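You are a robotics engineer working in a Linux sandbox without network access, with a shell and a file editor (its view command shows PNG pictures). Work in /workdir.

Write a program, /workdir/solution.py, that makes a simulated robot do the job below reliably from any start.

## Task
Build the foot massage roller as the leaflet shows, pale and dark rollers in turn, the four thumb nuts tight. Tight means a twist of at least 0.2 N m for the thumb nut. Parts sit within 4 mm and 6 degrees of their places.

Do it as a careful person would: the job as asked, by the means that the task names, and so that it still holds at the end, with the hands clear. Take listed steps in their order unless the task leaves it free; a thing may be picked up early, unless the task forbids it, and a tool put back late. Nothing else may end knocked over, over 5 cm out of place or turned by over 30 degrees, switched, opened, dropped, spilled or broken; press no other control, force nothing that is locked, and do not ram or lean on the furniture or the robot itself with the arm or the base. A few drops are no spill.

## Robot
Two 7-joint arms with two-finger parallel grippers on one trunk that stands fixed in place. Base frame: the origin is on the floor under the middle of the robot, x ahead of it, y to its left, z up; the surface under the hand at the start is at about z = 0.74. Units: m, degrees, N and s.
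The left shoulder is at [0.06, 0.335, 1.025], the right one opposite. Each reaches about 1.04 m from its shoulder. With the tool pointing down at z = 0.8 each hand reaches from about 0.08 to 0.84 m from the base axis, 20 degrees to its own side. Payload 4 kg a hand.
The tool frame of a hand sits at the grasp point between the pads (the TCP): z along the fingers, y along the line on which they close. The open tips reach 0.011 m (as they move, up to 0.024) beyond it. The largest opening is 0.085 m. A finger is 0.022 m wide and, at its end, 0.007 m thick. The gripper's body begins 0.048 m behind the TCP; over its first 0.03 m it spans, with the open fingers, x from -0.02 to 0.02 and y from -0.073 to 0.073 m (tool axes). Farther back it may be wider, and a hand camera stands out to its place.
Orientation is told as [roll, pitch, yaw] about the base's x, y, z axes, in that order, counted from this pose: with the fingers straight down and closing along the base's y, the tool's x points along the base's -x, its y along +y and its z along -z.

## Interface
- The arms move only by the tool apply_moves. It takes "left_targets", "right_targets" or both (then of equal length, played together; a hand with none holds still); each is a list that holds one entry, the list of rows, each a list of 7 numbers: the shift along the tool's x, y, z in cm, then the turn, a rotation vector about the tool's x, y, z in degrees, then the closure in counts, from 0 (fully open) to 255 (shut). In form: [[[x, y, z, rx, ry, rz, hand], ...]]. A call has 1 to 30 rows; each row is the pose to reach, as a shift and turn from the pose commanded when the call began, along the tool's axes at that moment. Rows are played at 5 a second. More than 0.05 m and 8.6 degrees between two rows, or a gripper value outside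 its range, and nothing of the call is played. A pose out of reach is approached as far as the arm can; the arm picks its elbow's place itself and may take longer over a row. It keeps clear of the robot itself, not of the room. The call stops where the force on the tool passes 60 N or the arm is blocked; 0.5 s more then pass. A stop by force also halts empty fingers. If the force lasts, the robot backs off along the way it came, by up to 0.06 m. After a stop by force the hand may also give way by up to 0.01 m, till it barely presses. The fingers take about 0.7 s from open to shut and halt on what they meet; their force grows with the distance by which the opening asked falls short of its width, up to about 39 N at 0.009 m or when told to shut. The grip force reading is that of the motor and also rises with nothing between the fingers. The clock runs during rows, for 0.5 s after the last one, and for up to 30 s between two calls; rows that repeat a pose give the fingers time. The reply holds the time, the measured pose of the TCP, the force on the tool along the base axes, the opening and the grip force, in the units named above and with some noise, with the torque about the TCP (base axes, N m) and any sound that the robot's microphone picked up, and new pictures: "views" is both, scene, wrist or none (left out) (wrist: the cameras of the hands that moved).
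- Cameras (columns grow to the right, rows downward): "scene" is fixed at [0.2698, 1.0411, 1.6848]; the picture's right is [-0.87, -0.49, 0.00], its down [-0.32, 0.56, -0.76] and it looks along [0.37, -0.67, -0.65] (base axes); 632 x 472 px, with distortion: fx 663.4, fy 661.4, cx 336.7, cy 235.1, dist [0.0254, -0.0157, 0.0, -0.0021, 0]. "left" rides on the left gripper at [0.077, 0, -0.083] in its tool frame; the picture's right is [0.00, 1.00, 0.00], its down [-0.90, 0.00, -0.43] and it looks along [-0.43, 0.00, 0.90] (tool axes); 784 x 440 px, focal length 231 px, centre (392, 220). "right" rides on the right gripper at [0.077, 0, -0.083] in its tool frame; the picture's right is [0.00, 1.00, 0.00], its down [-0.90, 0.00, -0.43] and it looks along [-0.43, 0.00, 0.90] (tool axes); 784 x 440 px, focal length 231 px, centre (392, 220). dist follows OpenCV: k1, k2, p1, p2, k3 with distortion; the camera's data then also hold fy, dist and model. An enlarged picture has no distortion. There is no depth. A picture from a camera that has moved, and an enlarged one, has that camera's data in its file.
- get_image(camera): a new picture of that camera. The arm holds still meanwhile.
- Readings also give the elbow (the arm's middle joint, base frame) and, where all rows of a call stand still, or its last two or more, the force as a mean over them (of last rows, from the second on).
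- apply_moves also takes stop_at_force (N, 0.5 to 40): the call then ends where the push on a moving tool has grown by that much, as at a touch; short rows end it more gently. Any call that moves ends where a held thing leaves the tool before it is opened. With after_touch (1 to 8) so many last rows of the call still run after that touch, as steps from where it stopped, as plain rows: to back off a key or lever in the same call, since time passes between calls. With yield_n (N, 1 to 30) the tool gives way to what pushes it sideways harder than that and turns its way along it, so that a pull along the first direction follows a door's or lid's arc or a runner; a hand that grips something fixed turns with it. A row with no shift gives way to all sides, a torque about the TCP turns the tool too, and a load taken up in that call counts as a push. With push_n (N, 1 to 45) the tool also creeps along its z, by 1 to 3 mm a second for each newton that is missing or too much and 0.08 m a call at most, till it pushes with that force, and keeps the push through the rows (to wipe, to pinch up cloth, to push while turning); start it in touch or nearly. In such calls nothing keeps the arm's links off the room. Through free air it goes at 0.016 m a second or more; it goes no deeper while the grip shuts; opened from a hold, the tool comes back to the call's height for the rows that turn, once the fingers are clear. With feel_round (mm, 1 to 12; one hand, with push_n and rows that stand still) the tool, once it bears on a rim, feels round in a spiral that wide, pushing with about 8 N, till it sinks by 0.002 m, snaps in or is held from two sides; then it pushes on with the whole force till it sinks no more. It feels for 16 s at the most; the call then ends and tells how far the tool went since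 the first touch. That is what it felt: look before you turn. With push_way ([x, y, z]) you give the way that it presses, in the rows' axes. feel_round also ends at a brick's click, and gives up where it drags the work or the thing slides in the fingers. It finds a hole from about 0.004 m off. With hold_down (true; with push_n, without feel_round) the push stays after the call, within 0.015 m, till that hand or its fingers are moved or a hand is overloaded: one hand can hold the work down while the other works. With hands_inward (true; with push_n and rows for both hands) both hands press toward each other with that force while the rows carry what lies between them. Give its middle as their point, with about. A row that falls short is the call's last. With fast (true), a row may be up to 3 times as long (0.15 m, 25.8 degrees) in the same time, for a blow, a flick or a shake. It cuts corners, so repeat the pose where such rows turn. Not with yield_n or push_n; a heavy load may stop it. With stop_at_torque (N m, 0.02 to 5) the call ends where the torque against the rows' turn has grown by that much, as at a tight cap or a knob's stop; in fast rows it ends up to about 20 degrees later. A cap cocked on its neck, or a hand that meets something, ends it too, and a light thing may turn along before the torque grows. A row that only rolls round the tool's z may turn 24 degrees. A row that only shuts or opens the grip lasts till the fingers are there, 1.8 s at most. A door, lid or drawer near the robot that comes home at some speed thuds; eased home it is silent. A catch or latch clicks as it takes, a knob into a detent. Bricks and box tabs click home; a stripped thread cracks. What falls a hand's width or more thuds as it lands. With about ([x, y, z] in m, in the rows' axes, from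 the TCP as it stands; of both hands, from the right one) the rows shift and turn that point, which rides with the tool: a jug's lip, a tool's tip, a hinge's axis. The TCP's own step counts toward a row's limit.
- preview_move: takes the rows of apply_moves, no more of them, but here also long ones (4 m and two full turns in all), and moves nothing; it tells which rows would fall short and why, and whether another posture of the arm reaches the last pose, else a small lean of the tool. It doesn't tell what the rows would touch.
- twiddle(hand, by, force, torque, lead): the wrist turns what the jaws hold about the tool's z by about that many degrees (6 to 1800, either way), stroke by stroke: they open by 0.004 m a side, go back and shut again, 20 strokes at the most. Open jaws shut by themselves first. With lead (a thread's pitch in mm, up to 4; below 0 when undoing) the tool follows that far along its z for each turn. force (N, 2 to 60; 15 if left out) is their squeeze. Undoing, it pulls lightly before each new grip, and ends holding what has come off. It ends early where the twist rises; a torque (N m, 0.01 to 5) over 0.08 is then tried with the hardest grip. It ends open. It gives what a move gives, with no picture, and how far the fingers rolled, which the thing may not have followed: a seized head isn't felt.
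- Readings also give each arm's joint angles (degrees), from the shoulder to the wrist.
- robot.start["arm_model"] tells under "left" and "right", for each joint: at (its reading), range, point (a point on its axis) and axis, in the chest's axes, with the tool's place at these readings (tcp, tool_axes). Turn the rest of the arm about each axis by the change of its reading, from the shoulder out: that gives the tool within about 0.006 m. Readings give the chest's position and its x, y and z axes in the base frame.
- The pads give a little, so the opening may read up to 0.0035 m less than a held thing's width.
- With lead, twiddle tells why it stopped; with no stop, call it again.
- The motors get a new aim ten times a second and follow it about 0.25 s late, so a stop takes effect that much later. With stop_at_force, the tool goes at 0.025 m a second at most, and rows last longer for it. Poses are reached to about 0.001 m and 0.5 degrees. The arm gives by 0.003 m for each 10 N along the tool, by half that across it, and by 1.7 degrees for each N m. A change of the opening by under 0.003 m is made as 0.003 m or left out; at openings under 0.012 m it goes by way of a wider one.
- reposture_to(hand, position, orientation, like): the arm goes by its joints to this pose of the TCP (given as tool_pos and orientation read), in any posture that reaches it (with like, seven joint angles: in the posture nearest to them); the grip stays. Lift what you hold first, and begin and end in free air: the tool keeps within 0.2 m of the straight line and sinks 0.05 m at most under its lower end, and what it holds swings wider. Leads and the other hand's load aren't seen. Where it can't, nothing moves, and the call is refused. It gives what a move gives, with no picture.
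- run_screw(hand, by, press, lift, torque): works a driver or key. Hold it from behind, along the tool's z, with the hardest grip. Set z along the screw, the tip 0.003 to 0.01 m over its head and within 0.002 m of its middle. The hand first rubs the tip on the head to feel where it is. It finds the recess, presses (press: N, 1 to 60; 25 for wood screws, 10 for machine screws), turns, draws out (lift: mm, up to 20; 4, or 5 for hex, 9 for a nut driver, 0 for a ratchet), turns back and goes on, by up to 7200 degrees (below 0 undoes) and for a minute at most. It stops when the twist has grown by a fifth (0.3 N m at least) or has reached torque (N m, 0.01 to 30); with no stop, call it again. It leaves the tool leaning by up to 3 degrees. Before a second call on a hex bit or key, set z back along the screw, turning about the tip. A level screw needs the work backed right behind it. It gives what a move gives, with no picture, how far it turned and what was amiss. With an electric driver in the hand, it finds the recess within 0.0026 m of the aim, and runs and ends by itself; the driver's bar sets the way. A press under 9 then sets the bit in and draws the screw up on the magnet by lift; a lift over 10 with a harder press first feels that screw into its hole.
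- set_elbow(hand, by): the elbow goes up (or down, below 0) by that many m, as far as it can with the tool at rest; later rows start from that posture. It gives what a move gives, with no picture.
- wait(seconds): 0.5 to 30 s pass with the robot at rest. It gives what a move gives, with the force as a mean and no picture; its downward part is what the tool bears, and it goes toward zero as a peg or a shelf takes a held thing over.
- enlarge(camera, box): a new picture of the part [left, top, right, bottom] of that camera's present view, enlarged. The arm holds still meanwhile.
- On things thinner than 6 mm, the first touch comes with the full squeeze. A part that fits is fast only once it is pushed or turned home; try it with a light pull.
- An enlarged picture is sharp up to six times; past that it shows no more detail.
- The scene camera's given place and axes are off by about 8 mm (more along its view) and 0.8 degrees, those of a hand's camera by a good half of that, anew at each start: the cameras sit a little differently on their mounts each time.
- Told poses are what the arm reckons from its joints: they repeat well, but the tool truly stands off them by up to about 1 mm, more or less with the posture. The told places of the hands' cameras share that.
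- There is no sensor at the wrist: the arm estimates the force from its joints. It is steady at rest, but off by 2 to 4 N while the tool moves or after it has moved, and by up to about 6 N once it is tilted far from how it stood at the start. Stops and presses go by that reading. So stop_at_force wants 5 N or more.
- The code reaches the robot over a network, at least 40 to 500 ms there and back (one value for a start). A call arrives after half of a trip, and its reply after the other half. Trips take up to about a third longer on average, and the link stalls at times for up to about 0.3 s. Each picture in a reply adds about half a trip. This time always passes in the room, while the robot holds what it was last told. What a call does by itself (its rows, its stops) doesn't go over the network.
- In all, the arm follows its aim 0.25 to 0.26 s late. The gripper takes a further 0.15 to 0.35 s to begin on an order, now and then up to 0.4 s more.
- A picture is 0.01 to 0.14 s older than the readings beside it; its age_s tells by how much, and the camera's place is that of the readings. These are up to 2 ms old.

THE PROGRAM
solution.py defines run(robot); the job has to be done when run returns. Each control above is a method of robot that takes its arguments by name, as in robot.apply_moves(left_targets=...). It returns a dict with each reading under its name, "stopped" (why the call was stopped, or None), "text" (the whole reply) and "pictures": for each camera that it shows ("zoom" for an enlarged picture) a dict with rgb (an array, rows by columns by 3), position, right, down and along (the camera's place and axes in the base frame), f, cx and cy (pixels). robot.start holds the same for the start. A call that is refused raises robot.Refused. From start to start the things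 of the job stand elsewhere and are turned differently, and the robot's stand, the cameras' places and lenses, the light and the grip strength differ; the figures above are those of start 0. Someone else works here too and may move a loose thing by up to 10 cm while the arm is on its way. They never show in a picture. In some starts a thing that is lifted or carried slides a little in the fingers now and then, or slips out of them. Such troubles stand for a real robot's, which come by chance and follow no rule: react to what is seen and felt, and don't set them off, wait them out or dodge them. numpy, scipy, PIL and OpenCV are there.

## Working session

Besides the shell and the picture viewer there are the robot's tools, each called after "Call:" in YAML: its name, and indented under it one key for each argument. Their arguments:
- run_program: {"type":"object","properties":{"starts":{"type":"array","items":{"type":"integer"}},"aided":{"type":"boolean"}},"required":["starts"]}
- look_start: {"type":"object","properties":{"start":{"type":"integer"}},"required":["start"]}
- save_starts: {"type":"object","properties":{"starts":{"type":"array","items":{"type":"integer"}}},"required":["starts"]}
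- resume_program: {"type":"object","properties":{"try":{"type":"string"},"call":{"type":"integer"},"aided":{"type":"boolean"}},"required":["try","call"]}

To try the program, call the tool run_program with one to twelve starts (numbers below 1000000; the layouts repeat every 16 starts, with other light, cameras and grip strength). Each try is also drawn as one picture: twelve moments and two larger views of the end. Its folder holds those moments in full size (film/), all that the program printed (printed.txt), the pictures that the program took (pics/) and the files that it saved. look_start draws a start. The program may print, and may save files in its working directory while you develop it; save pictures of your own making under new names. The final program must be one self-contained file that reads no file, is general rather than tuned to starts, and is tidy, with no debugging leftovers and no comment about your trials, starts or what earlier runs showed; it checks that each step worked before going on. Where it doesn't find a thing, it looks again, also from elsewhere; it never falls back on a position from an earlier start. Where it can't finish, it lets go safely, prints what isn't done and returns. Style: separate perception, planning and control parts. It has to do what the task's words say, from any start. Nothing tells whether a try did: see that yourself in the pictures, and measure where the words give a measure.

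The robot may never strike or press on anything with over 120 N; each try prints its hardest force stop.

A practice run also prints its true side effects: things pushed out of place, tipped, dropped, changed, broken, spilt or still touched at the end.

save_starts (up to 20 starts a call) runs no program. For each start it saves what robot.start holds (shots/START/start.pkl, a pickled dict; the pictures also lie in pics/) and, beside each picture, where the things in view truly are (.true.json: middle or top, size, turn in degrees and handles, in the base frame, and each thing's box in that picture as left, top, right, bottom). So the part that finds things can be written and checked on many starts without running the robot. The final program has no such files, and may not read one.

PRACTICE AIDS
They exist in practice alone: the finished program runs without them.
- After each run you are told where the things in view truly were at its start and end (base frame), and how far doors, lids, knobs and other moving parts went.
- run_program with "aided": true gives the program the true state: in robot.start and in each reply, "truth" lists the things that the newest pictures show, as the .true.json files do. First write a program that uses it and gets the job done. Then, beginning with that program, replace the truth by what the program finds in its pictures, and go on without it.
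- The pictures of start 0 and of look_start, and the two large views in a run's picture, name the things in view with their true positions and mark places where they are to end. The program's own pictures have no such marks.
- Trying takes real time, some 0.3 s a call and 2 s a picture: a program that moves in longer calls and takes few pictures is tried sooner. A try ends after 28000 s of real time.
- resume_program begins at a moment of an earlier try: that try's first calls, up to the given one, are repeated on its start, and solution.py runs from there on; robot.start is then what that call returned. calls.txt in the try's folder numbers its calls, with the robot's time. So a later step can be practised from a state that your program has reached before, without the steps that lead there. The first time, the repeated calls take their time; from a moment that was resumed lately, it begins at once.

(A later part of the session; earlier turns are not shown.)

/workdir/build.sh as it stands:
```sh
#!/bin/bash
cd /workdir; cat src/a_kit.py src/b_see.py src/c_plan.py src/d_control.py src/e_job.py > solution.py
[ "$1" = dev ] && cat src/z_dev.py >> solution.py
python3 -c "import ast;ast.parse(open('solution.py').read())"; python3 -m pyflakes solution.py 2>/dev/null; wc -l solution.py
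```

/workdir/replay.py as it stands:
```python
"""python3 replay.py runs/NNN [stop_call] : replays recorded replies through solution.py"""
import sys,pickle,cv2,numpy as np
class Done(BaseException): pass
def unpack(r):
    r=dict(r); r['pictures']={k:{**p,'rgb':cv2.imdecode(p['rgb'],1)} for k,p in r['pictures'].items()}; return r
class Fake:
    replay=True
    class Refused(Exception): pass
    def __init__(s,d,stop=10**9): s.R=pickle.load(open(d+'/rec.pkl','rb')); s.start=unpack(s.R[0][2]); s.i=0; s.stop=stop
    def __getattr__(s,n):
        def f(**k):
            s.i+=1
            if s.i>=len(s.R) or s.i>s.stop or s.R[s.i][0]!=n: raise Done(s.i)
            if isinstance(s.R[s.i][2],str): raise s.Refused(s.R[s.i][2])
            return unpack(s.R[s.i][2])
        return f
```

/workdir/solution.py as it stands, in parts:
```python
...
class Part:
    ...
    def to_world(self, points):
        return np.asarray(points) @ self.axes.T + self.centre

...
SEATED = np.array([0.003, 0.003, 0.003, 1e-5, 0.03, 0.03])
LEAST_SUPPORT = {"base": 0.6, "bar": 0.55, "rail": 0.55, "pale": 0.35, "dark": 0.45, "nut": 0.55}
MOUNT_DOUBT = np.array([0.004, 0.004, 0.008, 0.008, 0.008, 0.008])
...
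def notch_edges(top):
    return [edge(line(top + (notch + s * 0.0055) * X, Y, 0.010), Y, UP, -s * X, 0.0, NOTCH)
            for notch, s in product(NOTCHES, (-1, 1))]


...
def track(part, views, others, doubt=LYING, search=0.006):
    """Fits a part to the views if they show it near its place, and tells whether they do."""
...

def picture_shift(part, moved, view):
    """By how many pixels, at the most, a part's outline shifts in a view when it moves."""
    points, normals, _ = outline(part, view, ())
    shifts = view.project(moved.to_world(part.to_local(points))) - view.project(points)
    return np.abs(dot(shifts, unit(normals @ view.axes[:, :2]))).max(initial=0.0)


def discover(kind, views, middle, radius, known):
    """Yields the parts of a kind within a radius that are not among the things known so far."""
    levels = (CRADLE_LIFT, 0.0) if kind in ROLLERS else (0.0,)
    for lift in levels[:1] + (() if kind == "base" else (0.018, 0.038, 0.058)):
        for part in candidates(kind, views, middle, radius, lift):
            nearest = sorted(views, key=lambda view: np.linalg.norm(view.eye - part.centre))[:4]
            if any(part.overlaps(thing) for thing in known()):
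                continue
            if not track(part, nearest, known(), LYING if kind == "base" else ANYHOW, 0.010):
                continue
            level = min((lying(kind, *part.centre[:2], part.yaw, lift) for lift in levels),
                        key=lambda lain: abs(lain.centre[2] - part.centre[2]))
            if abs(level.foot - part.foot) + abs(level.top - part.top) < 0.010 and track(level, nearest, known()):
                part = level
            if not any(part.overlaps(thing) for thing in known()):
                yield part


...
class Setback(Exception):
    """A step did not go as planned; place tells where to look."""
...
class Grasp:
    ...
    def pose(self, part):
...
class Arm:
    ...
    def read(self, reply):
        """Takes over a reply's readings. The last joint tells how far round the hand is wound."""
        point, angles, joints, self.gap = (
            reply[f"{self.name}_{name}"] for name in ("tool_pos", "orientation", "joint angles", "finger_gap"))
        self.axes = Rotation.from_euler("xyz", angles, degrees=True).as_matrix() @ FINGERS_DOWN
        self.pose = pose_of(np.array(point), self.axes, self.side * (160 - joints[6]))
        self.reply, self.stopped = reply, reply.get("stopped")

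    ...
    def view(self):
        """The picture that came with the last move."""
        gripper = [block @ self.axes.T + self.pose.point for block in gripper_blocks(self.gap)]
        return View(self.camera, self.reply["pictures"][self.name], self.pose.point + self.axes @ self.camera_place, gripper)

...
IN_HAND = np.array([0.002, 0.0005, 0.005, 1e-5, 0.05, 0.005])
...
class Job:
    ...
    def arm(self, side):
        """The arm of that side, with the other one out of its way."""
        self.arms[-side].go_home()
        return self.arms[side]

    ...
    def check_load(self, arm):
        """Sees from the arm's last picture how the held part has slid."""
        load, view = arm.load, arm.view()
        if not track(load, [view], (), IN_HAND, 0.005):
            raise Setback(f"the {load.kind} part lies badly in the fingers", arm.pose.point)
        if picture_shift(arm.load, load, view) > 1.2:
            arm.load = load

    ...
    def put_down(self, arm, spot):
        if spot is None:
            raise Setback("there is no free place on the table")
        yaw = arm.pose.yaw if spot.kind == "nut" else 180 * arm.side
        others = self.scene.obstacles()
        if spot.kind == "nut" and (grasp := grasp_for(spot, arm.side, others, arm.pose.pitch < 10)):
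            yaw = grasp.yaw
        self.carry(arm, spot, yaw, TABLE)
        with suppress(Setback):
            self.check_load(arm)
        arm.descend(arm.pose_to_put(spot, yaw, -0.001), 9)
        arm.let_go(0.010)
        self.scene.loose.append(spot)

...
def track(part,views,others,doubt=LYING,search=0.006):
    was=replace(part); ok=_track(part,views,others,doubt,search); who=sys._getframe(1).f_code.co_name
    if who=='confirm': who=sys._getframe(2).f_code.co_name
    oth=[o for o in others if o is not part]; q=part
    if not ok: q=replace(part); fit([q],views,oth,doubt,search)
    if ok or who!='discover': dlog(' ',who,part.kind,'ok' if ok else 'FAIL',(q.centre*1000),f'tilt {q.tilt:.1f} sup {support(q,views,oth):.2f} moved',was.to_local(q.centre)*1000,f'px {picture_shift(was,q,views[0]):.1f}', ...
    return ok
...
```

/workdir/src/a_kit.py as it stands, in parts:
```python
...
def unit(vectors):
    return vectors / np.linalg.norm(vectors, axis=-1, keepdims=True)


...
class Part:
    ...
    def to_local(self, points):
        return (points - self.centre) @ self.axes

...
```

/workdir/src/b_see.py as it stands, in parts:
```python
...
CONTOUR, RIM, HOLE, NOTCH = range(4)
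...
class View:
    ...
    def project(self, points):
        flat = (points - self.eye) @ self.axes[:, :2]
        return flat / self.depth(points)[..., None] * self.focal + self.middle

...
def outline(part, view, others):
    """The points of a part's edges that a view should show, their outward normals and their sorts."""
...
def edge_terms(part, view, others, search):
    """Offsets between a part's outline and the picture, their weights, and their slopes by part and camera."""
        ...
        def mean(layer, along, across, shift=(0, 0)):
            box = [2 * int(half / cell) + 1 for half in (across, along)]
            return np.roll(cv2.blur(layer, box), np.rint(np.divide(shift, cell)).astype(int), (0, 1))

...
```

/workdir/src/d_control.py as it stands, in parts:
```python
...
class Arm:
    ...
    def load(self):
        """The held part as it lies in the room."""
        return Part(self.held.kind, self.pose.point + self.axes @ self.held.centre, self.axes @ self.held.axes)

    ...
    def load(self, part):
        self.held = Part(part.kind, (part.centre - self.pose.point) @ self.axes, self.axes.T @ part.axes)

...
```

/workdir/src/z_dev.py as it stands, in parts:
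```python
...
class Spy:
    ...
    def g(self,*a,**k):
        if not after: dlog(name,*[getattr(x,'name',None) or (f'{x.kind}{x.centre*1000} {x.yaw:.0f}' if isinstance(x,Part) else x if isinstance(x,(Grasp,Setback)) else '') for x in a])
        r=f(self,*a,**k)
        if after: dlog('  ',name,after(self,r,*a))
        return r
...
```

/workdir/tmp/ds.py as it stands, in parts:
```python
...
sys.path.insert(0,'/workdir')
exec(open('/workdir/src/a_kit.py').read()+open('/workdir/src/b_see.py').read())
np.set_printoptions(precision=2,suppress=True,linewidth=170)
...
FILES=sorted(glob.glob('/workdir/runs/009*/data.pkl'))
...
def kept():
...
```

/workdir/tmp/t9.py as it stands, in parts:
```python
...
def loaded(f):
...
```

```bash
cd /workdir && python3 tmp/rp.py runs/011_start123 93 97 99 70 --new | grep '^#'; cat > tmp/t10.py <<'E'
from ds import *
for n,was,q,V,oth,d,s,T in kept():
    if q.kind!='bar': continue
    v=V[0]
    for p in (was,q):
        P,N,S=outline(p,v,oth); o,w,_,_=edge_terms(p,v,oth,0.002); L=p.to_local(P)*1000; nn=N@p.axes; g=w>.05
        out=f'{n} eye {p.to_local(v.eye)*1000}'
        for x in (-100,-50,0,50,100):
            m=(S==NOTCH)&(abs(L[:,0]-x)<8)&g
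            if m.any(): out+=f' n{x}:{(o*np.sign(nn[:,0]))[m].mean():.2f}({w[m].sum():.0f})'
        m=(S==HOLE)&g
        if m.sum()>6: out+=f' h:{np.linalg.lstsq(np.c_[unit(nn[m,:2]),np.ones(m.sum())],o[m],rcond=None)[0]}'
        for sg in(-1,1):
            m=(S==CONTOUR)&(nn[:,1]*sg>.7)&g; out+=f' side{sg}:{np.polyfit(L[m,0]/100,o[m],1)}({w[m].sum():.0f})'
        print(out)
E
cd tmp; python3 t10.py
```

```text
#70 t161   tr nut FAIL [ 629.9 -119.5  760.6] tilt 0.7 sup 0.47 moved [ 0.1 -0.1  1.1] px 0.5 err[0.9 1.5 0.6] dyaw 0.0 truetilt 0
#93 t214   tr bar ok [738.8 266.8 755. ] tilt 0.0 sup 0.88 moved [-0.  -0.2 -0. ] px 0.5 err[-2.2  0.8  0. ] dyaw 0.1 truetilt 0
#97 t218   tr bar ok [738.2 266.8 755. ] tilt 0.0 sup 0.93 moved [-0.6  0.  -0. ] px 1.3 err[-1.8  0.8  0. ] dyaw -0.0 truetilt 0
#99 t224   tr base ok [637.8  70.4 750. ] tilt 0.0 sup 0.97 moved [-0.5 -0.4 -0. ] px 0.7 err[-1.2  1.4  0. ] dyaw 0.1 truetilt 0
#99 t224   tr bar ok [697.6  69.3 843. ] tilt 0.2 sup 0.80 moved [ 0.7 -0.2 -1.4] px 1.9 err[-0.4  1.3 -1. ] dyaw 0.2 truetilt 0
93 eye [ 28.41   0.34 129.13] n0:2.07(1) n50:1.63(2) n100:0.31(5) h:[-0.37 -0.44 -0.16] side-1:[0.11 0.34](25) side1:[ 0.03 -0.54](24)
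93 eye [ 28.44   0.57 129.13] n0:2.14(1) n50:1.70(2) n100:0.38(5) h:[-0.3   0.03 -0.17] side-1:[ 0.09 -0.12](27) side1:[ 0.06 -0.09](28)
97 eye [ 28.06   1.13 129.99] n0:0.84(4) n50:-0.93(3) n100:-1.06(3) h:[-1.76 -0.32 -0.17] side-1:[ 0.55 -0.26](18) side1:[-0.09 -0.13](19)
97 eye [ 28.7    1.14 129.99] n0:2.14(1) n50:0.35(5) n100:0.24(5) h:[-0.42 -0.   -0.24] side-1:[ 0.24 -0.21](19) side1:[ 0.22 -0.2 ](19)
99 eye [ 28.7    1.15 129.99] n0:1.80(2) n50:1.53(2) n100:-0.14(5) h:[-0.41 -0.49 -0.17] side-1:[ 1.57 -1.22](4) side1:[ 1.67 -1.82](10)
99 eye [ 28.37   1.4  131.3 ] n0:-0.08(5) n50:0.52(4) n100:-0.21(5) h:[ 0.04  0.18 -0.23] side-1:[ 1.42 -1.44](5) side1:[ 0.39 -0.34](15)
```

View /workdir/tmp/o.png

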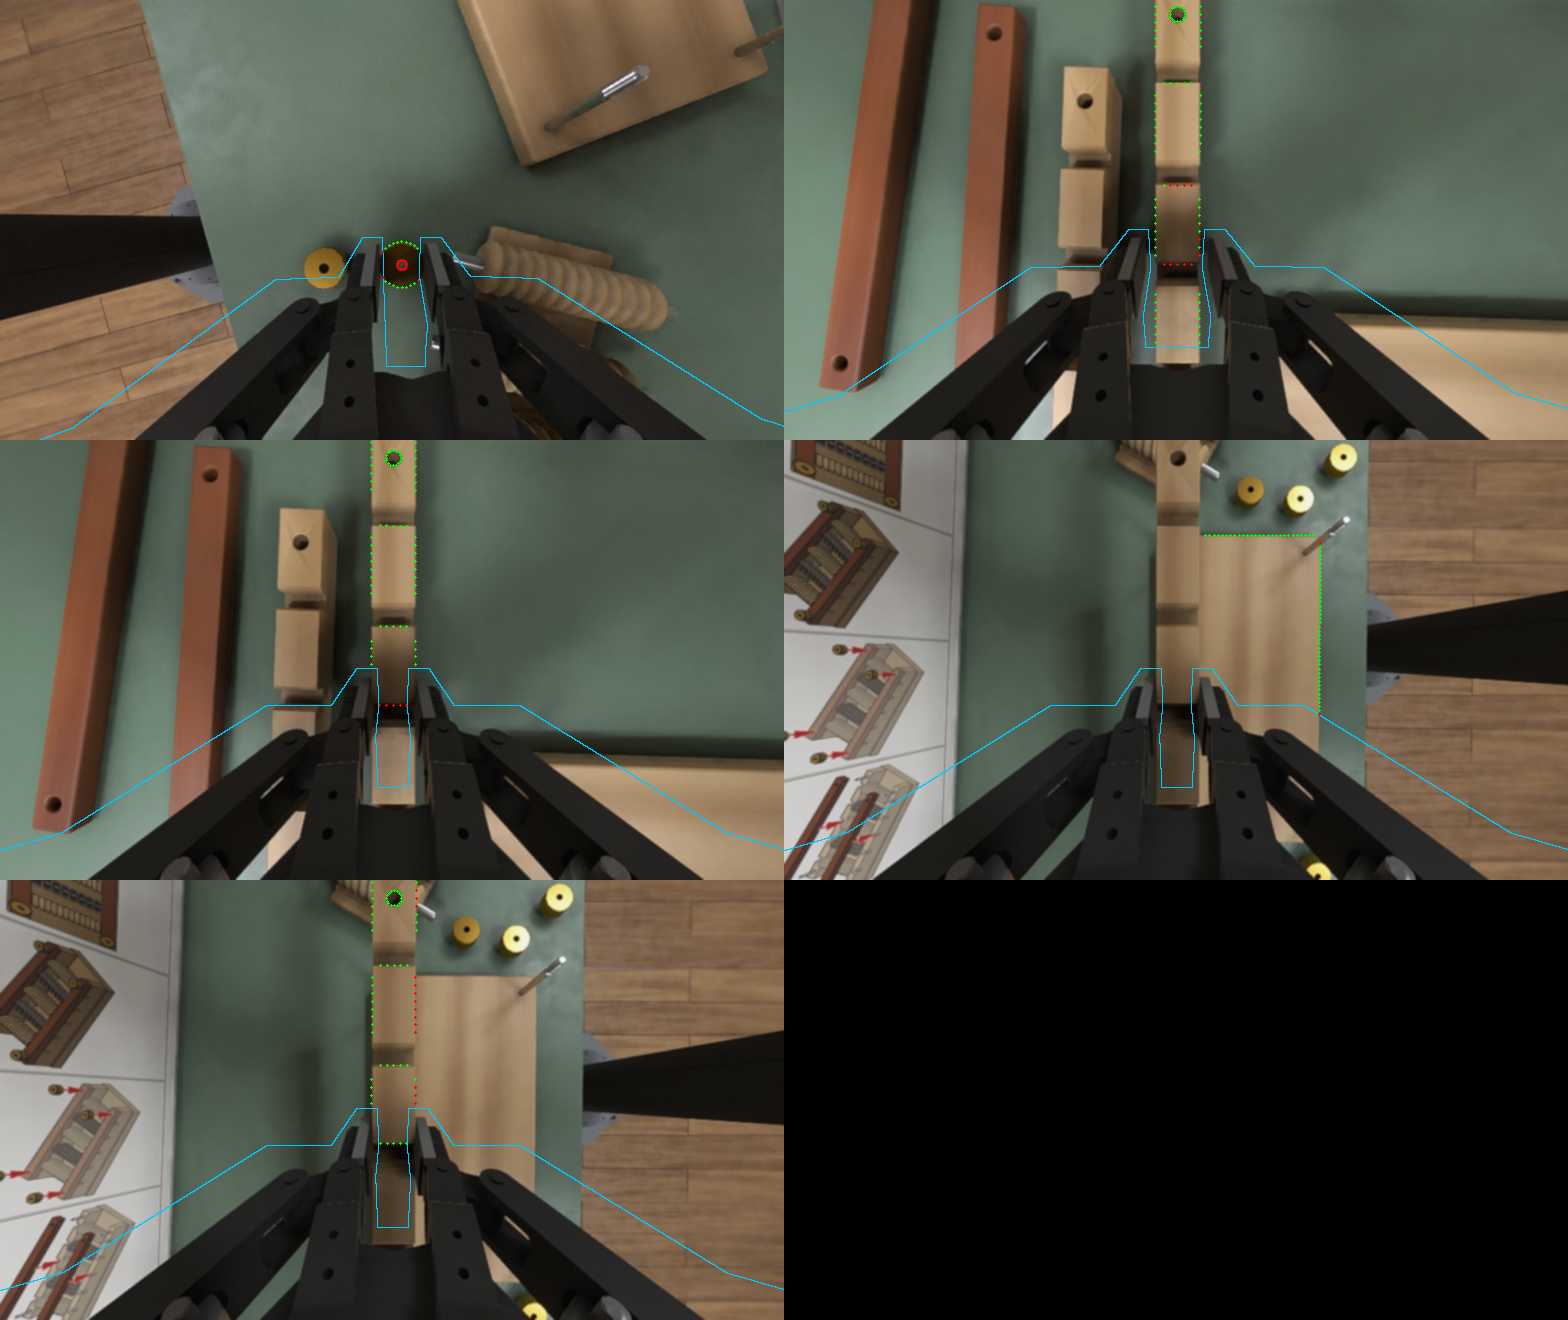

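```bash
cd /workdir/tmp && cat > t11.py <<'E'
from t9 import *
def tip(views,R,p):
    v=views[0]; m=np.max([u.rgb.mean(2) for u in views],0)
    out=[]
    for s in(-1,1):
        # profile along tool x through the fingertip's end face
        xs=np.arange(0.0,0.03,0.0002); P=np.c_[xs,np.full_like(xs,s*0.0455),np.full_like(xs,0.0105)]@R.T+p
        pr=cv2.remap(m,v.project(P)[None].astype(np.float32),None,cv2.INTER_LINEAR)[0]; g=np.gradient(pr); i=g.argmax(); k=slice(max(i-4,0),i+5); out.append((xs[k]*g[k]).sum()/g[k].sum())
        ys=np.arange(0.03,0.0455,0.0002); P=np.c_[np.full_like(ys,0.006),s*ys,np.full_like(ys,0.0105)]@R.T+p
        pr=cv2.remap(m,v.project(P)[None].astype(np.float32),None,cv2.INTER_LINEAR)[0]; g=-np.gradient(pr); i=g.argmax(); k=slice(max(i-4,0),i+5); out.append((ys[k]*g[k]).sum()/g[k].sum())
    return np.array(out)*1000
for f in FILES:
    V,T=loaded(f); D=pickle.load(open(f,'rb'))
    for s in V:
        d=[x for x in D if x['side']==s][0]
        o=tip([v for v in V[s] if v.tag in('survey','cal')],d['R'],d['p'])
        print(s,d['gap'],V[s][0].camera.error*1000,'tipx',o[[0,2]],'mid y',round((o[3]-o[1])/2,2),'half',round((o[3]+o[1])/2,2))
E
python3 t11.py | sort
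```

```text
left 0.0851 [ 0.15  1.03  1.61  2.63 -1.51  4.19] tipx [8.95 8.71] mid y 0.34 half 42.4
left 0.0851 [ 0.65 -1.79  6.76 -3.89  2.23  8.27] tipx [9.44 9.48] mid y -0.34 half 42.21
left 0.0851 [ 0.67  1.9   1.08  5.64  5.61 -5.  ] tipx [9.49 9.36] mid y -0.14 half 42.17
left 0.0851 [-2.49 -3.89  5.56  3.28 -2.4   0.29] tipx [8.92 8.94] mid y -0.02 half 42.31
left 0.0852 [-0.22 -1.19  1.28  3.91  0.52  0.58] tipx [8.07 8.14] mid y 0.42 half 42.84
left 0.0852 [-4.67  2.36 -1.17  1.09  3.06  0.62] tipx [8.62 8.63] mid y -0.09 half 42.77
left 0.0853 [ 0.7   1.03  3.87 -6.38 -1.88 -2.55] tipx [8.61 8.81] mid y 0.16 half 42.72
left 0.0853 [ 2.62 -0.59 -5.03  6.48 -1.96 -6.96] tipx [8.59 8.73] mid y 0.12 half 42.57
left 0.0853 [ 4.85 -2.33  4.21  4.29  0.9   0.98] tipx [8.79 8.71] mid y 0.15 half 42.54
left 0.0853 [-1.12  5.45 -1.05  3.01 -5.99 -2.44] tipx [8.79 8.52] mid y 0.58 half 42.16
right 0.0851 [-0.24 -1.52 10.75 -1.72  3.08 -0.37] tipx [ 9.01 20.76] mid y -0.1 half 42.35
right 0.0851 [-0.92 -0.64 -3.14 -0.46  1.88  2.04] tipx [9.12 9.04] mid y -0.13 half 42.17
right 0.0851 [-1.45  0.65 -0.1   2.64  1.58  9.15] tipx [9.08 9.1 ] mid y -0.96 half 41.05
right 0.0851 [-2.53  1.65  3.62  5.63  0.97  5.04] tipx [9.69 9.61] mid y 0.32 half 42.0
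right 0.0852 [ 1.95  1.66 10.76 -0.04  1.61 -0.23] tipx [8.76 8.67] mid y -0.19 half 42.55
right 0.0852 [-2.4   4.79 -9.36 -0.75  4.33  2.31] tipx [8.91 8.97] mid y -0.08 half 42.28
right 0.0853 [ -1.62  -3.96 -10.87  -8.23   1.     2.27] tipx [8.54 8.55] mid y -0.06 half 42.49
right 0.0853 [ 1.07  4.68  2.75  0.09 -4.49  4.31] tipx [8.1  8.21] mid y 0.14 half 42.57
right 0.0853 [ 1.91 -0.66  2.92 -7.5  -5.18  6.21] tipx [ 8.72 19.97] mid y 0.07 half 42.05
right 0.0853 [-3.46 -0.53  1.06  3.29 -1.56  4.04] tipx [20.75  8.2 ] mid y -0.27 half 42.81
```

```bash
cd /workdir && cat > tmp/ed.py <<'E'
def sub(f,a,b,n=1):
    f='/workdir/src/'+{'a':'a_kit','b':'b_see','c':'c_plan','d':'d_control','e':'e_job','z':'z_dev'}[f]+'.py'
    s=open(f).read(); assert s.count(a)>=1,(f,a); open(f,'w').write(s.replace(a,b) if n==0 else s.replace(a,b,n))
def cut(f,a,b,new):
    f='/workdir/src/'+{'a':'a_kit','b':'b_see','c':'c_plan','d':'d_control','e':'e_job','z':'z_dev'}[f]+'.py'
    s=open(f).read(); i=s.index(a); j=s.index(b,i+1) if b else len(s); open(f,'w').write(s[:i]+new+s[j:])
E
cd tmp && python3 - <<'E'
from ed import *
sub('b',"s * 0.0055","s * 0.0058")
sub('b','"nut": 0.55}','"nut": 0.4}')
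cut('b','def picture_shift','def discover(','''def picture_shift(part, moved, view):
    """By how many pixels the fore end of a part's top shifts in a view when the part moves."""
    end = part.half * [0.88, 0.0, 1.0]
    return np.linalg.norm(view.project(moved.to_world(end)) - view.project(part.to_world(end)))


''')
sub('e','''        if not track(load, [view], (), IN_HAND, 0.005):
            raise Setback(f"the {load.kind} part lies badly in the fingers", arm.pose.point)
        if picture_shift(arm.load, load, view) > 1.2:''','''        if track(load, [view], (), IN_HAND, 0.005) and picture_shift(arm.load, load, view) > 1.2:''')
sub('e','''        with suppress(Setback):
            self.check_load(arm)
''','''        self.check_load(arm)
''')
E
cd .. && ./build.sh dev && echo "ATTEMPTS=1" >> solution.py && python3 tmp/rp.py runs/011_start123 70 90 99 100 101 102 106 --new | grep '^#'
```

```text
1440 solution.py
#70 t161   tr nut ok [ 629.9 -119.5  760.6] tilt 0.7 sup 0.47 moved [ 0.1 -0.1  1.1] px 0.3 err[0.9 1.5 0.6] dyaw 0.0 truetilt 0
#90 t206   tr base ok [638.1  69.9 750. ] tilt 0.0 sup 1.00 moved [ 0.2 -1.6  0. ] px 2.0 err[-0.9  0.9  0. ] dyaw -0.0 truetilt 0
#99 t224   tr base ok [637.8  70.4 750. ] tilt 0.0 sup 0.97 moved [-0.5 -0.4 -0. ] px 0.5 err[-1.2  1.4  0. ] dyaw 0.1 truetilt 0
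#99 t224   tr bar ok [697.6  69.4 844.6] tilt 0.8 sup 0.78 moved [ 0.2 -0.3  0.2] px 1.4 err[-0.4  1.4  0.6] dyaw 0.2 truetilt 0
#100 t225   tr bar ok [697.3  70.4 834. ] tilt 2.3 sup 0.79 moved [-0.   0.   0.3] px 0.2 err[-0.7  1.4  1. ] dyaw 0.4 truetilt 2
```

Call:
run_program:
  starts: [128,130,133,139]
  aided: true

```text
start 128: the program ran to its end; ended at 541 s after 272 calls; force stops 0; side effects: none; picture: runs/012_start128/film.png
truly, at the start (base frame, m): roller base middle [0.767, 0.057, 0.775], turned -82.0 degrees; notched bar middle [0.675, 0.272, 0.755], turned -2.0 degrees; top rail middle [0.735, 0.387, 0.746], turned 1.0 degrees; notched bar middle [0.678, 0.333, 0.755], turned -1.0 degrees; top rail middle [0.72, 0.475, 0.746], turned -10.0 degrees; ribbed roller middle [0.714, -0.171, 0.762], turned -68.0 degrees; studded roller middle [0.771, -0.31, 0.762], turned -68.0 degrees; ribbed roller middle [0.733, -0.217, 0.762], turned -68.0 degrees; studded roller middle [0.789, -0.356, 0.762], turned -68.0 degrees; ribbed roller middle [0.752, -0.264, 0.762], turned -68.0 degrees; thumb nut middle [0.594, 0.151, 0.747], turned -168.0 degrees; thumb nut middle [0.632, 0.067, 0.747], turned 177.0 degrees; thumb nut middle [0.604, 0.01, 0.747], turned -162.0 degrees; thumb nut middle [0.545, 0.075, 0.747], turned -159.0 degrees; roller rest middle [0.752, -0.264, 0.746], turned -68.0 degrees
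truly, at the end (base frame, m): roller base middle [0.65, 0.048, 0.775], turned -90.0 degrees; notched bar middle [0.71, 0.048, 0.773], turned -90.0 degrees; top rail middle [0.71, 0.047, 0.794], turned -91.0 degrees; notched bar middle [0.59, 0.048, 0.773], turned -90.0 degrees; top rail middle [0.67, 0.25, 0.746], turned 0.0 degrees; ribbed roller middle [0.65, 0.148, 0.782], turned -89.0 degrees; studded roller middle [0.65, 0.098, 0.782], turned -90.0 degrees; ribbed roller middle [0.65, 0.048, 0.782], turned -89.0 degrees; studded roller middle [0.65, -0.002, 0.782], turned -90.0 degrees; ribbed roller middle [0.649, -0.052, 0.782], turned -89.0 degrees; thumb nut middle [0.54, 0.15, 0.747], turned -167.0 degrees; thumb nut middle [0.54, -0.038, 0.747], turned 177.0 degrees; thumb nut middle [0.54, 0.01, 0.747], turned -162.0 degrees; roller rest middle [0.752, -0.264, 0.746], turned -68.0 degrees
near rail: the rail does not go down on the studs
Not done: near rail, far left nut, near left nut, far right nut, near right nut.
clock 541 calls 272 cpu 36

start 130: the program ran to its end; ended at 557 s after 267 calls; force stops 0; side effects: none; picture: runs/012_start130/film.png
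truly, at the start (base frame, m): roller base middle [0.801, 0.067, 0.775], turned -93.0 degrees; notched bar middle [0.716, 0.252, 0.755], turned 3.0 degrees; top rail middle [0.783, 0.382, 0.746], turned -1.0 degrees; notched bar middle [0.709, 0.316, 0.755], turned -7.0 degrees; top rail middle [0.745, 0.483, 0.746], turned -1.0 degrees; ribbed roller middle [0.752, -0.16, 0.762], turned -89.0 degrees; studded roller middle [0.755, -0.31, 0.762], turned -89.0 degrees; ribbed roller middle [0.753, -0.21, 0.762], turned -89.0 degrees; studded roller middle [0.755, -0.36, 0.762], turned -89.0 degrees; ribbed roller middle [0.754, -0.26, 0.762], turned -89.0 degrees; thumb nut middle [0.668, 0.07, 0.747], turned -172.0 degrees; thumb nut middle [0.676, -0.025, 0.747], turned 175.0 degrees; thumb nut middle [0.616, 0.017, 0.747], turned 154.0 degrees; thumb nut middle [0.612, -0.054, 0.747], turned -148.0 degrees
truly, at the end (base frame, m): roller base middle [0.651, 0.049, 0.775], turned -90.0 degrees; notched bar middle [0.711, 0.049, 0.773], turned -90.0 degrees; top rail middle [0.711, 0.048, 0.794], turned -90.0 degrees; notched bar middle [0.591, 0.049, 0.773], turned -90.0 degrees; top rail middle [0.672, 0.251, 0.746], turned 0.0 degrees; ribbed roller middle [0.652, 0.149, 0.782], turned -90.0 degrees; studded roller middle [0.652, 0.099, 0.782], turned -90.0 degrees; ribbed roller middle [0.651, 0.049, 0.782], turned -89.0 degrees; studded roller middle [0.652, -0.001, 0.782], turned -90.0 degrees; ribbed roller middle [0.65, -0.052, 0.782], turned -90.0 degrees; thumb nut middle [0.54, 0.068, 0.747], turned -172.0 degrees; thumb nut middle [0.541, 0.019, 0.747], turned 154.0 degrees; thumb nut middle [0.54, -0.049, 0.747], turned -147.0 degrees; roller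 rest middle [0.754, -0.26, 0.746], turned -89.0 degrees
near rail: the rail does not go down on the studs
Not done: near rail, far left nut, near left nut, far right nut, near right nut.
clock 557 calls 267 cpu 37

start 133: the program ran to its end; ended at 538 s after 259 calls; force stops 0; side effects: none; picture: runs/012_start133/film.png
truly, at the start (base frame, m): roller base middle [0.795, 0.071, 0.775], turned -102.0 degrees; notched bar middle [0.75, 0.263, 0.755], turned 1.0 degrees; top rail middle [0.77, 0.366, 0.746], turned 2.0 degrees; notched bar middle [0.703, 0.305, 0.755], turned 0.0 degrees; top rail middle [0.736, 0.453, 0.746], turned 11.0 degrees; ribbed roller middle [0.708, -0.159, 0.762], turned -75.0 degrees; studded roller middle [0.746, -0.304, 0.762], turned -75.0 degrees; ribbed roller middle [0.721, -0.208, 0.762], turned -75.0 degrees; studded roller middle [0.759, -0.353, 0.762], turned -75.0 degrees; ribbed roller middle [0.733, -0.256, 0.762], turned -75.0 degrees; thumb nut middle [0.626, 0.203, 0.747], turned 156.0 degrees; thumb nut middle [0.643, 0.134, 0.747], turned -163.0 degrees; thumb nut middle [0.608, 0.019, 0.747], turned -163.0 degrees; thumb nut middle [0.563, 0.077, 0.747], turned 164.0 degrees; roller rest middle [0.733, -0.256, 0.746], turned -75.0 degrees
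truly, at the end (base frame, m): roller base middle [0.651, 0.049, 0.775], turned -90.0 degrees; notched bar middle [0.711, 0.049, 0.773], turned -91.0 degrees; top rail middle [0.75, 0.229, 0.746], turned 0.0 degrees; notched bar middle [0.591, 0.049, 0.773], turned -91.0 degrees; top rail middle [0.736, 0.453, 0.746], turned 11.0 degrees; ribbed roller middle [0.651, 0.149, 0.782], turned -91.0 degrees; studded roller middle [0.652, 0.1, 0.782], turned -90.0 degrees; ribbed roller middle [0.651, 0.049, 0.782], turned -91.0 degrees; studded roller middle [0.651, -0.001, 0.782], turned -91.0 degrees; ribbed roller middle [0.65, -0.051, 0.782], turned -90.0 degrees; thumb nut middle [0.57, 0.23, 0.747], turned 156.0 degrees; thumb nut middle [0.54, 0.13, 0.747], turned -164.0 degrees; roller rest middle [0.733, -0.256, 0.746], turned -75.0 degrees
far rail: the rail does not go down on the studs
Not done: far rail, near rail, far left nut, near left nut, far right nut, near right nut.
clock 538 calls 259 cpu 35

start 139: the program ran to its end; ended at 267 s after 113 calls; force stops 0; side effects: none; picture: runs/012_start139/film.png
truly, at the start (base frame, m): roller base middle [0.78, 0.067, 0.775], turned -84.0 degrees; notched bar middle [0.741, 0.266, 0.755], turned 2.0 degrees; top rail middle [0.742, 0.38, 0.746], turned -2.0 degrees; notched bar middle [0.697, 0.315, 0.755], turned 0.0 degrees; top rail middle [0.805, 0.443, 0.746], turned -7.0 degrees; ribbed roller middle [0.714, -0.157, 0.762], turned -120.0 degrees; studded roller middle [0.64, -0.287, 0.762], turned -120.0 degrees; ribbed roller middle [0.69, -0.2, 0.762], turned -120.0 degrees; studded roller middle [0.616, -0.33, 0.762], turned -120.0 degrees; ribbed roller middle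 [0.665, -0.243, 0.762], turned -120.0 degrees; thumb nut middle [0.577, 0.164, 0.747], turned -158.0 degrees; thumb nut middle [0.607, 0.089, 0.747], turned -155.0 degrees; thumb nut middle [0.662, 0.048, 0.747], turned 176.0 degrees; thumb nut middle [0.579, 0.003, 0.747], turned 169.0 degrees; roller rest middle [0.665, -0.243, 0.746], turned -120.0 degrees
truly, at the end (base frame, m): roller base middle [0.64, 0.071, 0.775], turned -89.0 degrees; notched bar middle [0.79, 0.251, 0.755], turned 0.0 degrees; top rail middle [0.742, 0.38, 0.746], turned -2.0 degrees; notched bar middle [0.697, 0.315, 0.755], turned 0.0 degrees; top rail middle [0.805, 0.443, 0.746], turned -7.0 degrees; studded roller middle [0.64, -0.287, 0.762], turned -120.0 degrees; ribbed roller middle [0.69, -0.2, 0.762], turned -120.0 degrees; studded roller middle [0.616, -0.33, 0.762], turned -120.0 degrees; ribbed roller middle [0.665, -0.243, 0.762], turned -120.0 degrees; thumb nut middle [0.56, 0.251, 0.747], turned -129.0 degrees; thumb nut middle [0.54, -0.15, 0.747], turned -155.0 degrees; thumb nut middle [0.63, -0.12, 0.747], turned -170.0 degrees; thumb nut middle [0.581, -0.11, 0.747], turned 168.0 degrees; roller rest middle [0.665, -0.243, 0.746], turned -120.0 degrees
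far bar: the bar does not go down on the studs
Not done: far bar, near bar, pale roller in notch 1, pale roller in notch 3, pale roller in notch 5, dark roller in notch 2, dark roller in notch 4, far rail, near rail, far left nut, near left nut, far right nut, near right nut.
clock 267 calls 113 cpu 31
```

```bash
cd /workdir && for s in 128 130 133 139; do echo == $s; n=$(grep -n ' fill ' runs/012_start$s/log.txt | tail -1 | cut -d: -f1); tail -n +$n runs/012_start$s/log.txt | grep -v 'pick .* ok' | cut -c1-170; done
```

```text
== 128
#245 t477 fill near rail
#247 t481   inspect base ok [650.3  47.3 750. ] tilt 0.0 sup 1.00 moved [ 0.5 -0.6  0. ] px 0.8 err[ 0.3 -1.7  0. ] dyaw 0.4 truetilt 0
#247 t481 pick rail[720.7 474.3 746. ] -10 Grasp(side=1, yaw=np.float64(169.66630172583527), pitch=25.0, shift=0.0, spare=0.014)
#250 t488     apply_m {'stop_at_force': 12} z 0.7678 F [-1.7, 1.5, 0.5] gap 0.0367 
#253 t490    settle [ 0.4 -0.4 -0.5] -0.02
#256 t497   check_load rail ok [590.8  46.2 837.2] tilt 0.3 sup 0.83 moved [ 0.6 -0.1  1.9] px 3.7 err[-0.2  0.2  5.2] dyaw -0.2 truetilt 3
#257 t498   check_load rail ok [590.8  48.  821.3] tilt 0.3 sup 0.86 moved [ 0.4 -0.  -0.1] px 0.4 err[ 0.8 -1.   5.3] dyaw 0.3 truetilt 2
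#260 t501    settle [ 0.1  0.3 -0.2] 0.00
#261 t503     apply_m {'stop_at_force': 9} z 0.8263 F [0.2, 0.2, 1.3] gap 0.022 stopped in row 7 (left hand): the force on the tool changed 
#262 t504     apply_m {'stop_at_force': 9} z 0.8263 F [1.2, -0.8, 1.2] gap 0.022 stopped in row 3 (left hand): the force on the tool changed 
#262 t504   check_load rail ok [590.1  47.2 807.9] tilt 2.8 sup 0.89 moved [ 0.6 -0.   1.8] px 2.9 err[ 0.1 -0.8  5.9] dyaw 0.3 truetilt 0
#263 t511     apply_m {'push_n': 6} z 0.8184 F [-0.7, 1.4, 5.6] gap 0.022 
#263 t511   check_load rail ok [590.3  51.9 802.5] tilt 1.4 sup 0.70 moved [-4.5 -0.6  2.5] px 3.6 err[-0.7  2.9  8.5] dyaw 0.3 truetilt 0
#264 t518     apply_m {'push_n': 6} z 0.8183 F [-0.9, 5.0, 3.9] gap 0.022 
#264 t518   check_load rail ok [590.5  52.5 801.8] tilt 0.5 sup 0.72 moved [-1.3 -0.  -0.8] px 0.7 err[-0.5  4.5  7.8] dyaw 0.4 truetilt 0
#265 t524     apply_m {'push_n': 6} z 0.8182 F [-1.5, 7.7, 5.1] gap 0.022 
#265 t524   check_load rail ok [590.5  52.2 801.2] tilt 0.3 sup 0.73 moved [-1.2 -0.  -1.4] px 0.2 err[-0.5  4.2  7.2] dyaw -0.6 truetilt 0
#266 t526 put_down left rail[670. 250. 746.] 0
#268 t530   check_load rail ok [673.1 250.8 831.2] tilt 0.7 sup 0.86 moved [ 3.3  0.5 -5.2] px 1.6 err[ 0.1 -1.2  3.2] dyaw 0.0 truetilt 2
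#269 t535     apply_m {'stop_at_force': 9} z 0.7702 F [-2.2, 0.7, 5.6] gap 0.022 
== 130
#244 t494 fill near rail
#246 t498   inspect base ok [650.6  49.3 750. ] tilt 0.0 sup 1.00 moved [ 0.3 -0.5  0. ] px 0.4 err[-0.4  0.3  0. ] dyaw -0.2 truetilt 0
#246 t498 pick rail[744.3 483.  746. ] -1 Grasp(side=1, yaw=np.float64(178.83304372222037), pitch=25.0, shift=0.0, spare=0.014)
#249 t505     apply_m {'stop_at_force': 12} z 0.769 F [-0.6, 0.0, -0.3] gap 0.036 
#250 t506    settle [-0.   0.1 -0.3] 0.04
#253 t513   check_load rail ok [590.1  50.5 838.2] tilt 1.4 sup 0.90 moved [0.4 0.  3.6] px 1.5 err[0.1 1.5 4.2] dyaw -0.1 truetilt 0
#254 t515   check_load rail ok [591.   49.5 821.9] tilt 0.9 sup 0.91 moved [ 0.1 -0.   1.3] px 0.4 err[0.  0.5 4.9] dyaw -0.1 truetilt 1
#255 t516    settle [ 0.   0.2 -0. ] 0.01
#256 t518     apply_m {'stop_at_force': 9} z 0.8242 F [-0.1, 2.2, -0.1] gap 0.0219 stopped in row 7 (left hand): the force on the tool changed 
#257 t520     apply_m {'stop_at_force': 9} z 0.8242 F [-0.5, 1.7, -0.1] gap 0.0219 stopped in row 3 (left hand): the force on the tool changed 
#257 t520   check_load rail ok [589.8  48.5 806.3] tilt 2.0 sup 0.87 moved [ 0.8 -0.2  1.1] px 2.6 err[-0.2  0.5  4.3] dyaw -0.1 truetilt 0
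#258 t526     apply_m {'push_n': 6} z 0.824 F [-1.9, 2.1, 6.5] gap 0.0219 
#258 t526   check_load rail ok [591.2  48.2 807.7] tilt 2.8 sup 0.90 moved [0.1 0.1 1.7] px 0.2 err[0.2 0.2 5.7] dyaw -0.5 truetilt 0
#259 t533     apply_m {'push_n': 6} z 0.8158 F [-0.7, -3.0, 5.7] gap 0.0219 
#259 t533   check_load rail ok [590.7  51.8 799.2] tilt 1.5 sup 0.76 moved [-2.1 -0.5  1.4] px 2.1 err[-0.3  2.8  5.2] dyaw -0.1 truetilt 0
#260 t540     apply_m {'push_n': 6} z 0.8155 F [-1.8, -2.1, 5.1] gap 0.0219 
#260 t540   check_load rail ok [590.5  50.8 796.8] tilt 0.7 sup 0.76 moved [-0.   0.2 -2.3] px 0.6 err[-0.5  1.8  2.8] dyaw -0.1 truetilt 0
#261 t541 put_down left rail[670. 250. 746.] 0
#263 t546   check_load rail ok [669.6 251.3 832.5] tilt 0.9 sup 0.90 moved [ 1.   0.4 -3.2] px 0.8 err[-0.4  0.3  1.5] dyaw 0.1 truetilt 2
#264 t551     apply_m {'stop_at_force': 9} z 0.7673 F [-2.1, -1.3, 6.4] gap 0.0219 
== 133
#232 t467 fill far rail
#235 t476   inspect base ok [651.1  49.5 750. ] tilt 0.0 sup 0.94 moved [-0.1  1.   0. ] px 0.6 err[ 1.1 -0.5  0. ] dyaw -0.6 truetilt 0
#235 t476 pick rail[769.4 366.4 746. ] 2 Grasp(side=1, yaw=np.float64(181.63188543151463), pitch=25.0, shift=0.0, spare=0.014)
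#238 t484     apply_m {'stop_at_force': 12} z 0.768 F [-0.1, -0.8, 1.8] gap 0.0365 
#240 t486    settle [-0.3  0.  -0.1] -0.09
#243 t492   check_load rail ok [710.7  50.  836.8] tilt 0.3 sup 0.77 moved [-1.2 -0.   1.1] px 0.7 err[-0.3  2.   1.8] dyaw 0.2 truetilt 0
#244 t494   check_load rail ok [712.   48.9 822.9] tilt 0.5 sup 0.81 moved [-0.3 -0.   2. ] px 0.7 err[0.  0.9 2.9] dyaw 0.2 truetilt 0
#247 t497    settle [-0.3 -0.9 -0.3] -0.10
#248 t499     apply_m {'stop_at_force': 9} z 0.825 F [-0.1, -0.3, 2.8] gap 0.0221 stopped in row 8 (left hand): the force on the tool changed 
#249 t500     apply_m {'stop_at_force': 9} z 0.8241 F [-0.5, 0.2, 1.0] gap 0.0221 stopped in row 3 (left hand): the force on the tool changed 
#249 t500   check_load rail ok [711.2  48.8 804.7] tilt 1.0 sup 0.73 moved [0.5 0.1 3.1] px 2.2 err[0.2 0.8 3.7] dyaw 0.2 truetilt 0
#250 t507     apply_m {'push_n': 6} z 0.817 F [-1.6, -0.1, 5.3] gap 0.0221 
#250 t507   check_load rail ok [710.9  51.1 797.2] tilt 0.9 sup 0.74 moved [-1.7  0.  -0.4] px 3.8 err[-0.1  2.1  3.2] dyaw 0.1 truetilt 0
#251 t514     apply_m {'push_n': 6} z 0.8169 F [0.6, 3.6, 4.5] gap 0.0221 
#251 t514   check_load rail ok [711.2  50.5 795.5] tilt 0.2 sup 0.73 moved [-0.1 -0.1 -1.6] px 1.1 err[0.2 2.5 1.5] dyaw -0.5 truetilt 0
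#252 t521     apply_m {'push_n': 6} z 0.817 F [-0.6, 4.1, 4.3] gap 0.0221 
#252 t521   check_load rail ok [710.8  51.1 797.3] tilt 1.1 sup 0.77 moved [-0.8  0.   0. ] px 1.5 err[-0.2  3.1  3.3] dyaw 0.2 truetilt 0
#253 t522 put_down left rail[750. 230. 746.] 0
#255 t527   check_load rail ok [750.9 230.5 834.3] tilt 1.3 sup 0.85 moved [ 1.9 -0.  -1.8] px 3.2 err[-0.1  0.5  1.3] dyaw 0.4 truetilt 2
#256 t532     apply_m {'stop_at_force': 9} z 0.7686 F [0.6, 0.9, 4.0] gap 0.0221 
== 139
#86 t197 fill far bar
#89 t205   inspect base ok [640.1  70.3 750. ] tilt 0.0 sup 0.88 moved [ 1.2 -0.2  0. ] px 1.3 err[ 0.1 -0.7  0. ] dyaw -0.5 truetilt 0
#89 t205 pick bar[740.1 266.3 755. ] 2 Grasp(side=1, yaw=np.float64(181.96196081356277), pitch=25.0, shift=0.0, spare=0.014)
#92 t213     apply_m {'stop_at_force': 12} z 0.7714 F [-0.1, -0.6, 0.7] gap 0.0361 
#94 t215    settle [ 0.  -0.2  0.2] -0.10
#97 t222   base_stays base ok [639.9  70.  750. ] tilt 0.0 sup 0.97 moved [ 0.2 -0.2  0. ] px 0.2 err[-0.1 -1.   0. ] dyaw -0.4 truetilt 0
#97 t222   check_load bar ok [700.5  70.4 844. ] tilt 0.2 sup 0.58 moved [ 0.4 -0.4  0. ] px 1.5 err[-0.5 49.4  0. ] dyaw -0.3 truetilt 0
#98 t223   check_load bar ok [699.5  70.7 829.8] tilt 0.3 sup 0.63 moved [-0.1 -0.   0. ] px 0.7 err[-1.5 49.7  0.8] dyaw -0.3 truetilt 0
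#101 t226    settle [0.3 0.5 0.3] 0.13
#102 t229     apply_m {'stop_at_force': 9} z 0.8143 F [1.6, 0.9, 1.5] gap 0.022 stopped in row 12 (left hand): the force on the tool changed
#103 t230     apply_m {'stop_at_force': 9} z 0.8144 F [1.6, 1.0, 1.2] gap 0.022 stopped in row 3 (left hand): the force on the tool changed 
#103 t230   check_load bar ok [700.7  70.5 795.5] tilt 13.4 sup 0.93 moved [ 0.6  0.  -1.5] px 49.7 err[ -0.3  47.5 -11.5] dyaw -0.2 truetilt 14
#104 t237     apply_m {'push_n': 6} z 0.8146 F [1.2, 1.0, 4.4] gap 0.022 
#104 t237   check_load bar ok [699.6  65.8 795.8] tilt 13.9 sup 0.91 moved [-0.  -0.2  0.2] px 4.5 err[ -0.4  47.8 -11.2] dyaw 0.2 truetilt 14
#105 t244     apply_m {'push_n': 6} z 0.8147 F [0.5, 0.0, 4.9] gap 0.022 
#105 t244   check_load bar ok [700.3  66.2 795.8] tilt 14.0 sup 0.91 moved [ 0.1  0.  -0.1] px 0.7 err[ -0.7  48.2 -11.2] dyaw 0.2 truetilt 14
#106 t251     apply_m {'push_n': 6} z 0.8146 F [1.3, 2.5, 4.6] gap 0.022 
#106 t251   check_load bar ok [700.7  66.3 795.7] tilt 13.9 sup 0.95 moved [ 0.   0.  -0.1] px 0.5 err[ -1.3  48.3 -11.3] dyaw -0.2 truetilt 14
#107 t252 put_down left bar[740. 250. 755.] 0
#109 t256   check_load bar ok [739.9 249.9 843.9] tilt 0.2 sup 1.00 moved [-0.5  0.5 -0.4] px 4.0 err[-50.1  -0.1  -0.1] dyaw 0.0 truetilt 0
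#110 t262     apply_m {'stop_at_force': 9} z 0.7742 F [1.1, -0.6, 1.4] gap 0.022 
```

```bash
cd /workdir && cat > tmp/crop.py <<'E'
"""crop.py run side x0 y0 x1 y1 k calls..."""
import sys; sys.path.insert(0,'/workdir')
from replay import *
R=[r for r in pickle.load(open('/workdir/'+sys.argv[1]+'/rec.pkl','rb')) if not isinstance(r[2],str)]; side=sys.argv[2]; x0,y0,x1,y1=map(int,sys.argv[3:7]); k=float(sys.argv[7])
ims=[cv2.resize(unpack(R[int(n)][2])['pictures'][side]['rgb'][y0:y1,x0:x1],None,fx=k,fy=k,interpolation=cv2.INTER_CUBIC)[...,::-1] for n in sys.argv[8:]]
per=max(1,1600//ims[0].shape[1])
if len(ims)>per:
    while len(ims)%per: ims.append(ims[0]*0)
cv2.imwrite('/workdir/tmp/a.png',np.vstack([np.hstack(ims[i:i+per]) for i in range(0,len(ims),per)]))
E
python3 tmp/crop.py runs/012_start128 left 350 0 440 380 2.2 254 256 257 262 263 268; grep -E '^#25[0-4]' runs/012_start128/log.txt | cut -c1-170; grep -h 'sits\|inspect' runs/012_start1{28,30,33}/log.txt | awk '{print $3,$4,$5}' | sort | uniq -c; grep -h 'sits' runs/012_start128/log.txt | cut -c1-170
```

```text
#250 t488     apply_m {'stop_at_force': 12} z 0.7678 F [-1.7, 1.5, 0.5] gap 0.0367 
#250 t488   pick rail ok [720.4 475.4 746. ] tilt 0.0 sup 1.00 moved [-0.1  0.1  0. ] px 0.3 err[ 0.4  0.4 -0. ] dyaw -0.4 truetilt 0
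#253 t490    settle [ 0.4 -0.4 -0.5] -0.02
#254 t492   pick rail ok [720.1 474.6 746. ] tilt 0.0 sup 0.94 moved [-0.1 -0.8  0. ] px 2.2 err[ 0.1 -0.4 -0. ] dyaw -0.5 truetilt 0
     49 inspect base ok
     36 sits bar ok
      6 sits dark ok
      9 sits pale ok
      2 sits rail ok
#100 t227   sits bar ok [710.2  46.9 772.6] tilt 0.2 sup 0.90 moved [ 0.5 -0.3 -0.4] px 0.7 err[ 0.2 -0.1 -0.4] dyaw 0.4 truetilt 0
#120 t262   sits bar ok [590.7  47.4 772.8] tilt 0.1 sup 0.61 moved [ 0.5  0.7 -0.2] px 1.0 err[-0.3 -0.6 -0.2] dyaw 0.5 truetilt 0
#123 t272   sits bar ok [710.1  47.7 773.3] tilt 0.2 sup 0.78 moved [ 0.8 -0.2  0.3] px 0.9 err[0.1 0.7 0.3] dyaw -0.4 truetilt 0
#123 t272   sits bar ok [590.6  48.7 773.4] tilt 0.1 sup 0.79 moved [0.7 0.3 0.4] px 1.0 err[-0.4  0.7  0.4] dyaw 0.5 truetilt 0
#141 t300   sits pale ok [650.1 148.5 783.1] tilt 1.0 sup 0.73 moved [-0.8 -0.5  1.1] px 0.4 err[0.1 0.5 1.1] dyaw 0.2 truetilt 0
#143 t303   sits bar ok [710.2  48.6 773.3] tilt 0.1 sup 0.90 moved [-0.  -0.   0.3] px 0.3 err[0.2 0.6 0.3] dyaw -0.4 truetilt 0
#143 t303   sits bar ok [590.7  48.7 773.1] tilt 0.0 sup 0.76 moved [1.  0.5 0.1] px 1.3 err[-0.3  0.7  0.1] dyaw -0.5 truetilt 0
#162 t332   sits pale ok [650.5  48.1 782.8] tilt 1.3 sup 0.75 moved [ 0.3 -0.7  0.8] px 0.7 err[0.5 0.1 0.8] dyaw 0.1 truetilt 0
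#164 t336   sits bar ok [710.2  48.5 773.2] tilt 0.0 sup 0.88 moved [-0.1 -0.1  0.2] px 0.1 err[0.2 0.5 0.2] dyaw -0.5 truetilt 0
#164 t336   sits bar ok [590.6  48.6 773. ] tilt 0.1 sup 0.72 moved [ 0.8  0.3 -0. ] px 0.9 err[-0.4  0.6 -0. ] dyaw -0.5 truetilt 0
#183 t363   sits pale ok [649.4 -51.5 782.9] tilt 1.4 sup 0.78 moved [ 0.2 -0.3  0.9] px 0.7 err[0.4 0.5 0.9] dyaw 0.3 truetilt 0
#185 t366   sits bar ok [710.1  49.  773.1] tilt 0.1 sup 0.89 moved [-0.3  0.   0.1] px 0.4 err[0.1 0.  0.1] dyaw -0.4 truetilt 0
#185 t366   sits bar ok [590.3  48.6 773. ] tilt 0.2 sup 0.74 moved [ 1.1  0.2 -0. ] px 0.9 err[ 0.3  0.6 -0. ] dyaw 0.5 truetilt 0
#200 t392   sits dark ok [650.4  99.1 783.4] tilt 0.4 sup 0.65 moved [-0.1  0.2  1.4] px 1.4 err[0.4 0.1 1.4] dyaw 0.6 truetilt 0
#202 t396   sits bar ok [710.3  49.1 772.9] tilt 0.0 sup 0.90 moved [-0.5  0.2 -0.1] px 0.6 err[ 0.3  0.1 -0.1] dyaw -0.4 truetilt 0
#202 t396   sits bar ok [590.5  48.8 772.8] tilt 0.2 sup 0.71 moved [ 0.7  0.3 -0.2] px 0.5 err[ 0.5  0.8 -0.2] dyaw 0.5 truetilt 0
#220 t424   sits dark ok [650.6  -0.5 783.5] tilt 0.7 sup 0.68 moved [0.8 0.7 1.5] px 2.3 err[0.6 0.5 1.5] dyaw 0.3 truetilt 0
#245 t477   sits rail ok [710.5  48.3 793.1] tilt 1.1 sup 0.89 moved [-1.1 -0.4 -0.9] px 0.7 err[ 0.5  1.3 -0.9] dyaw 0.5 truetilt 0
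```

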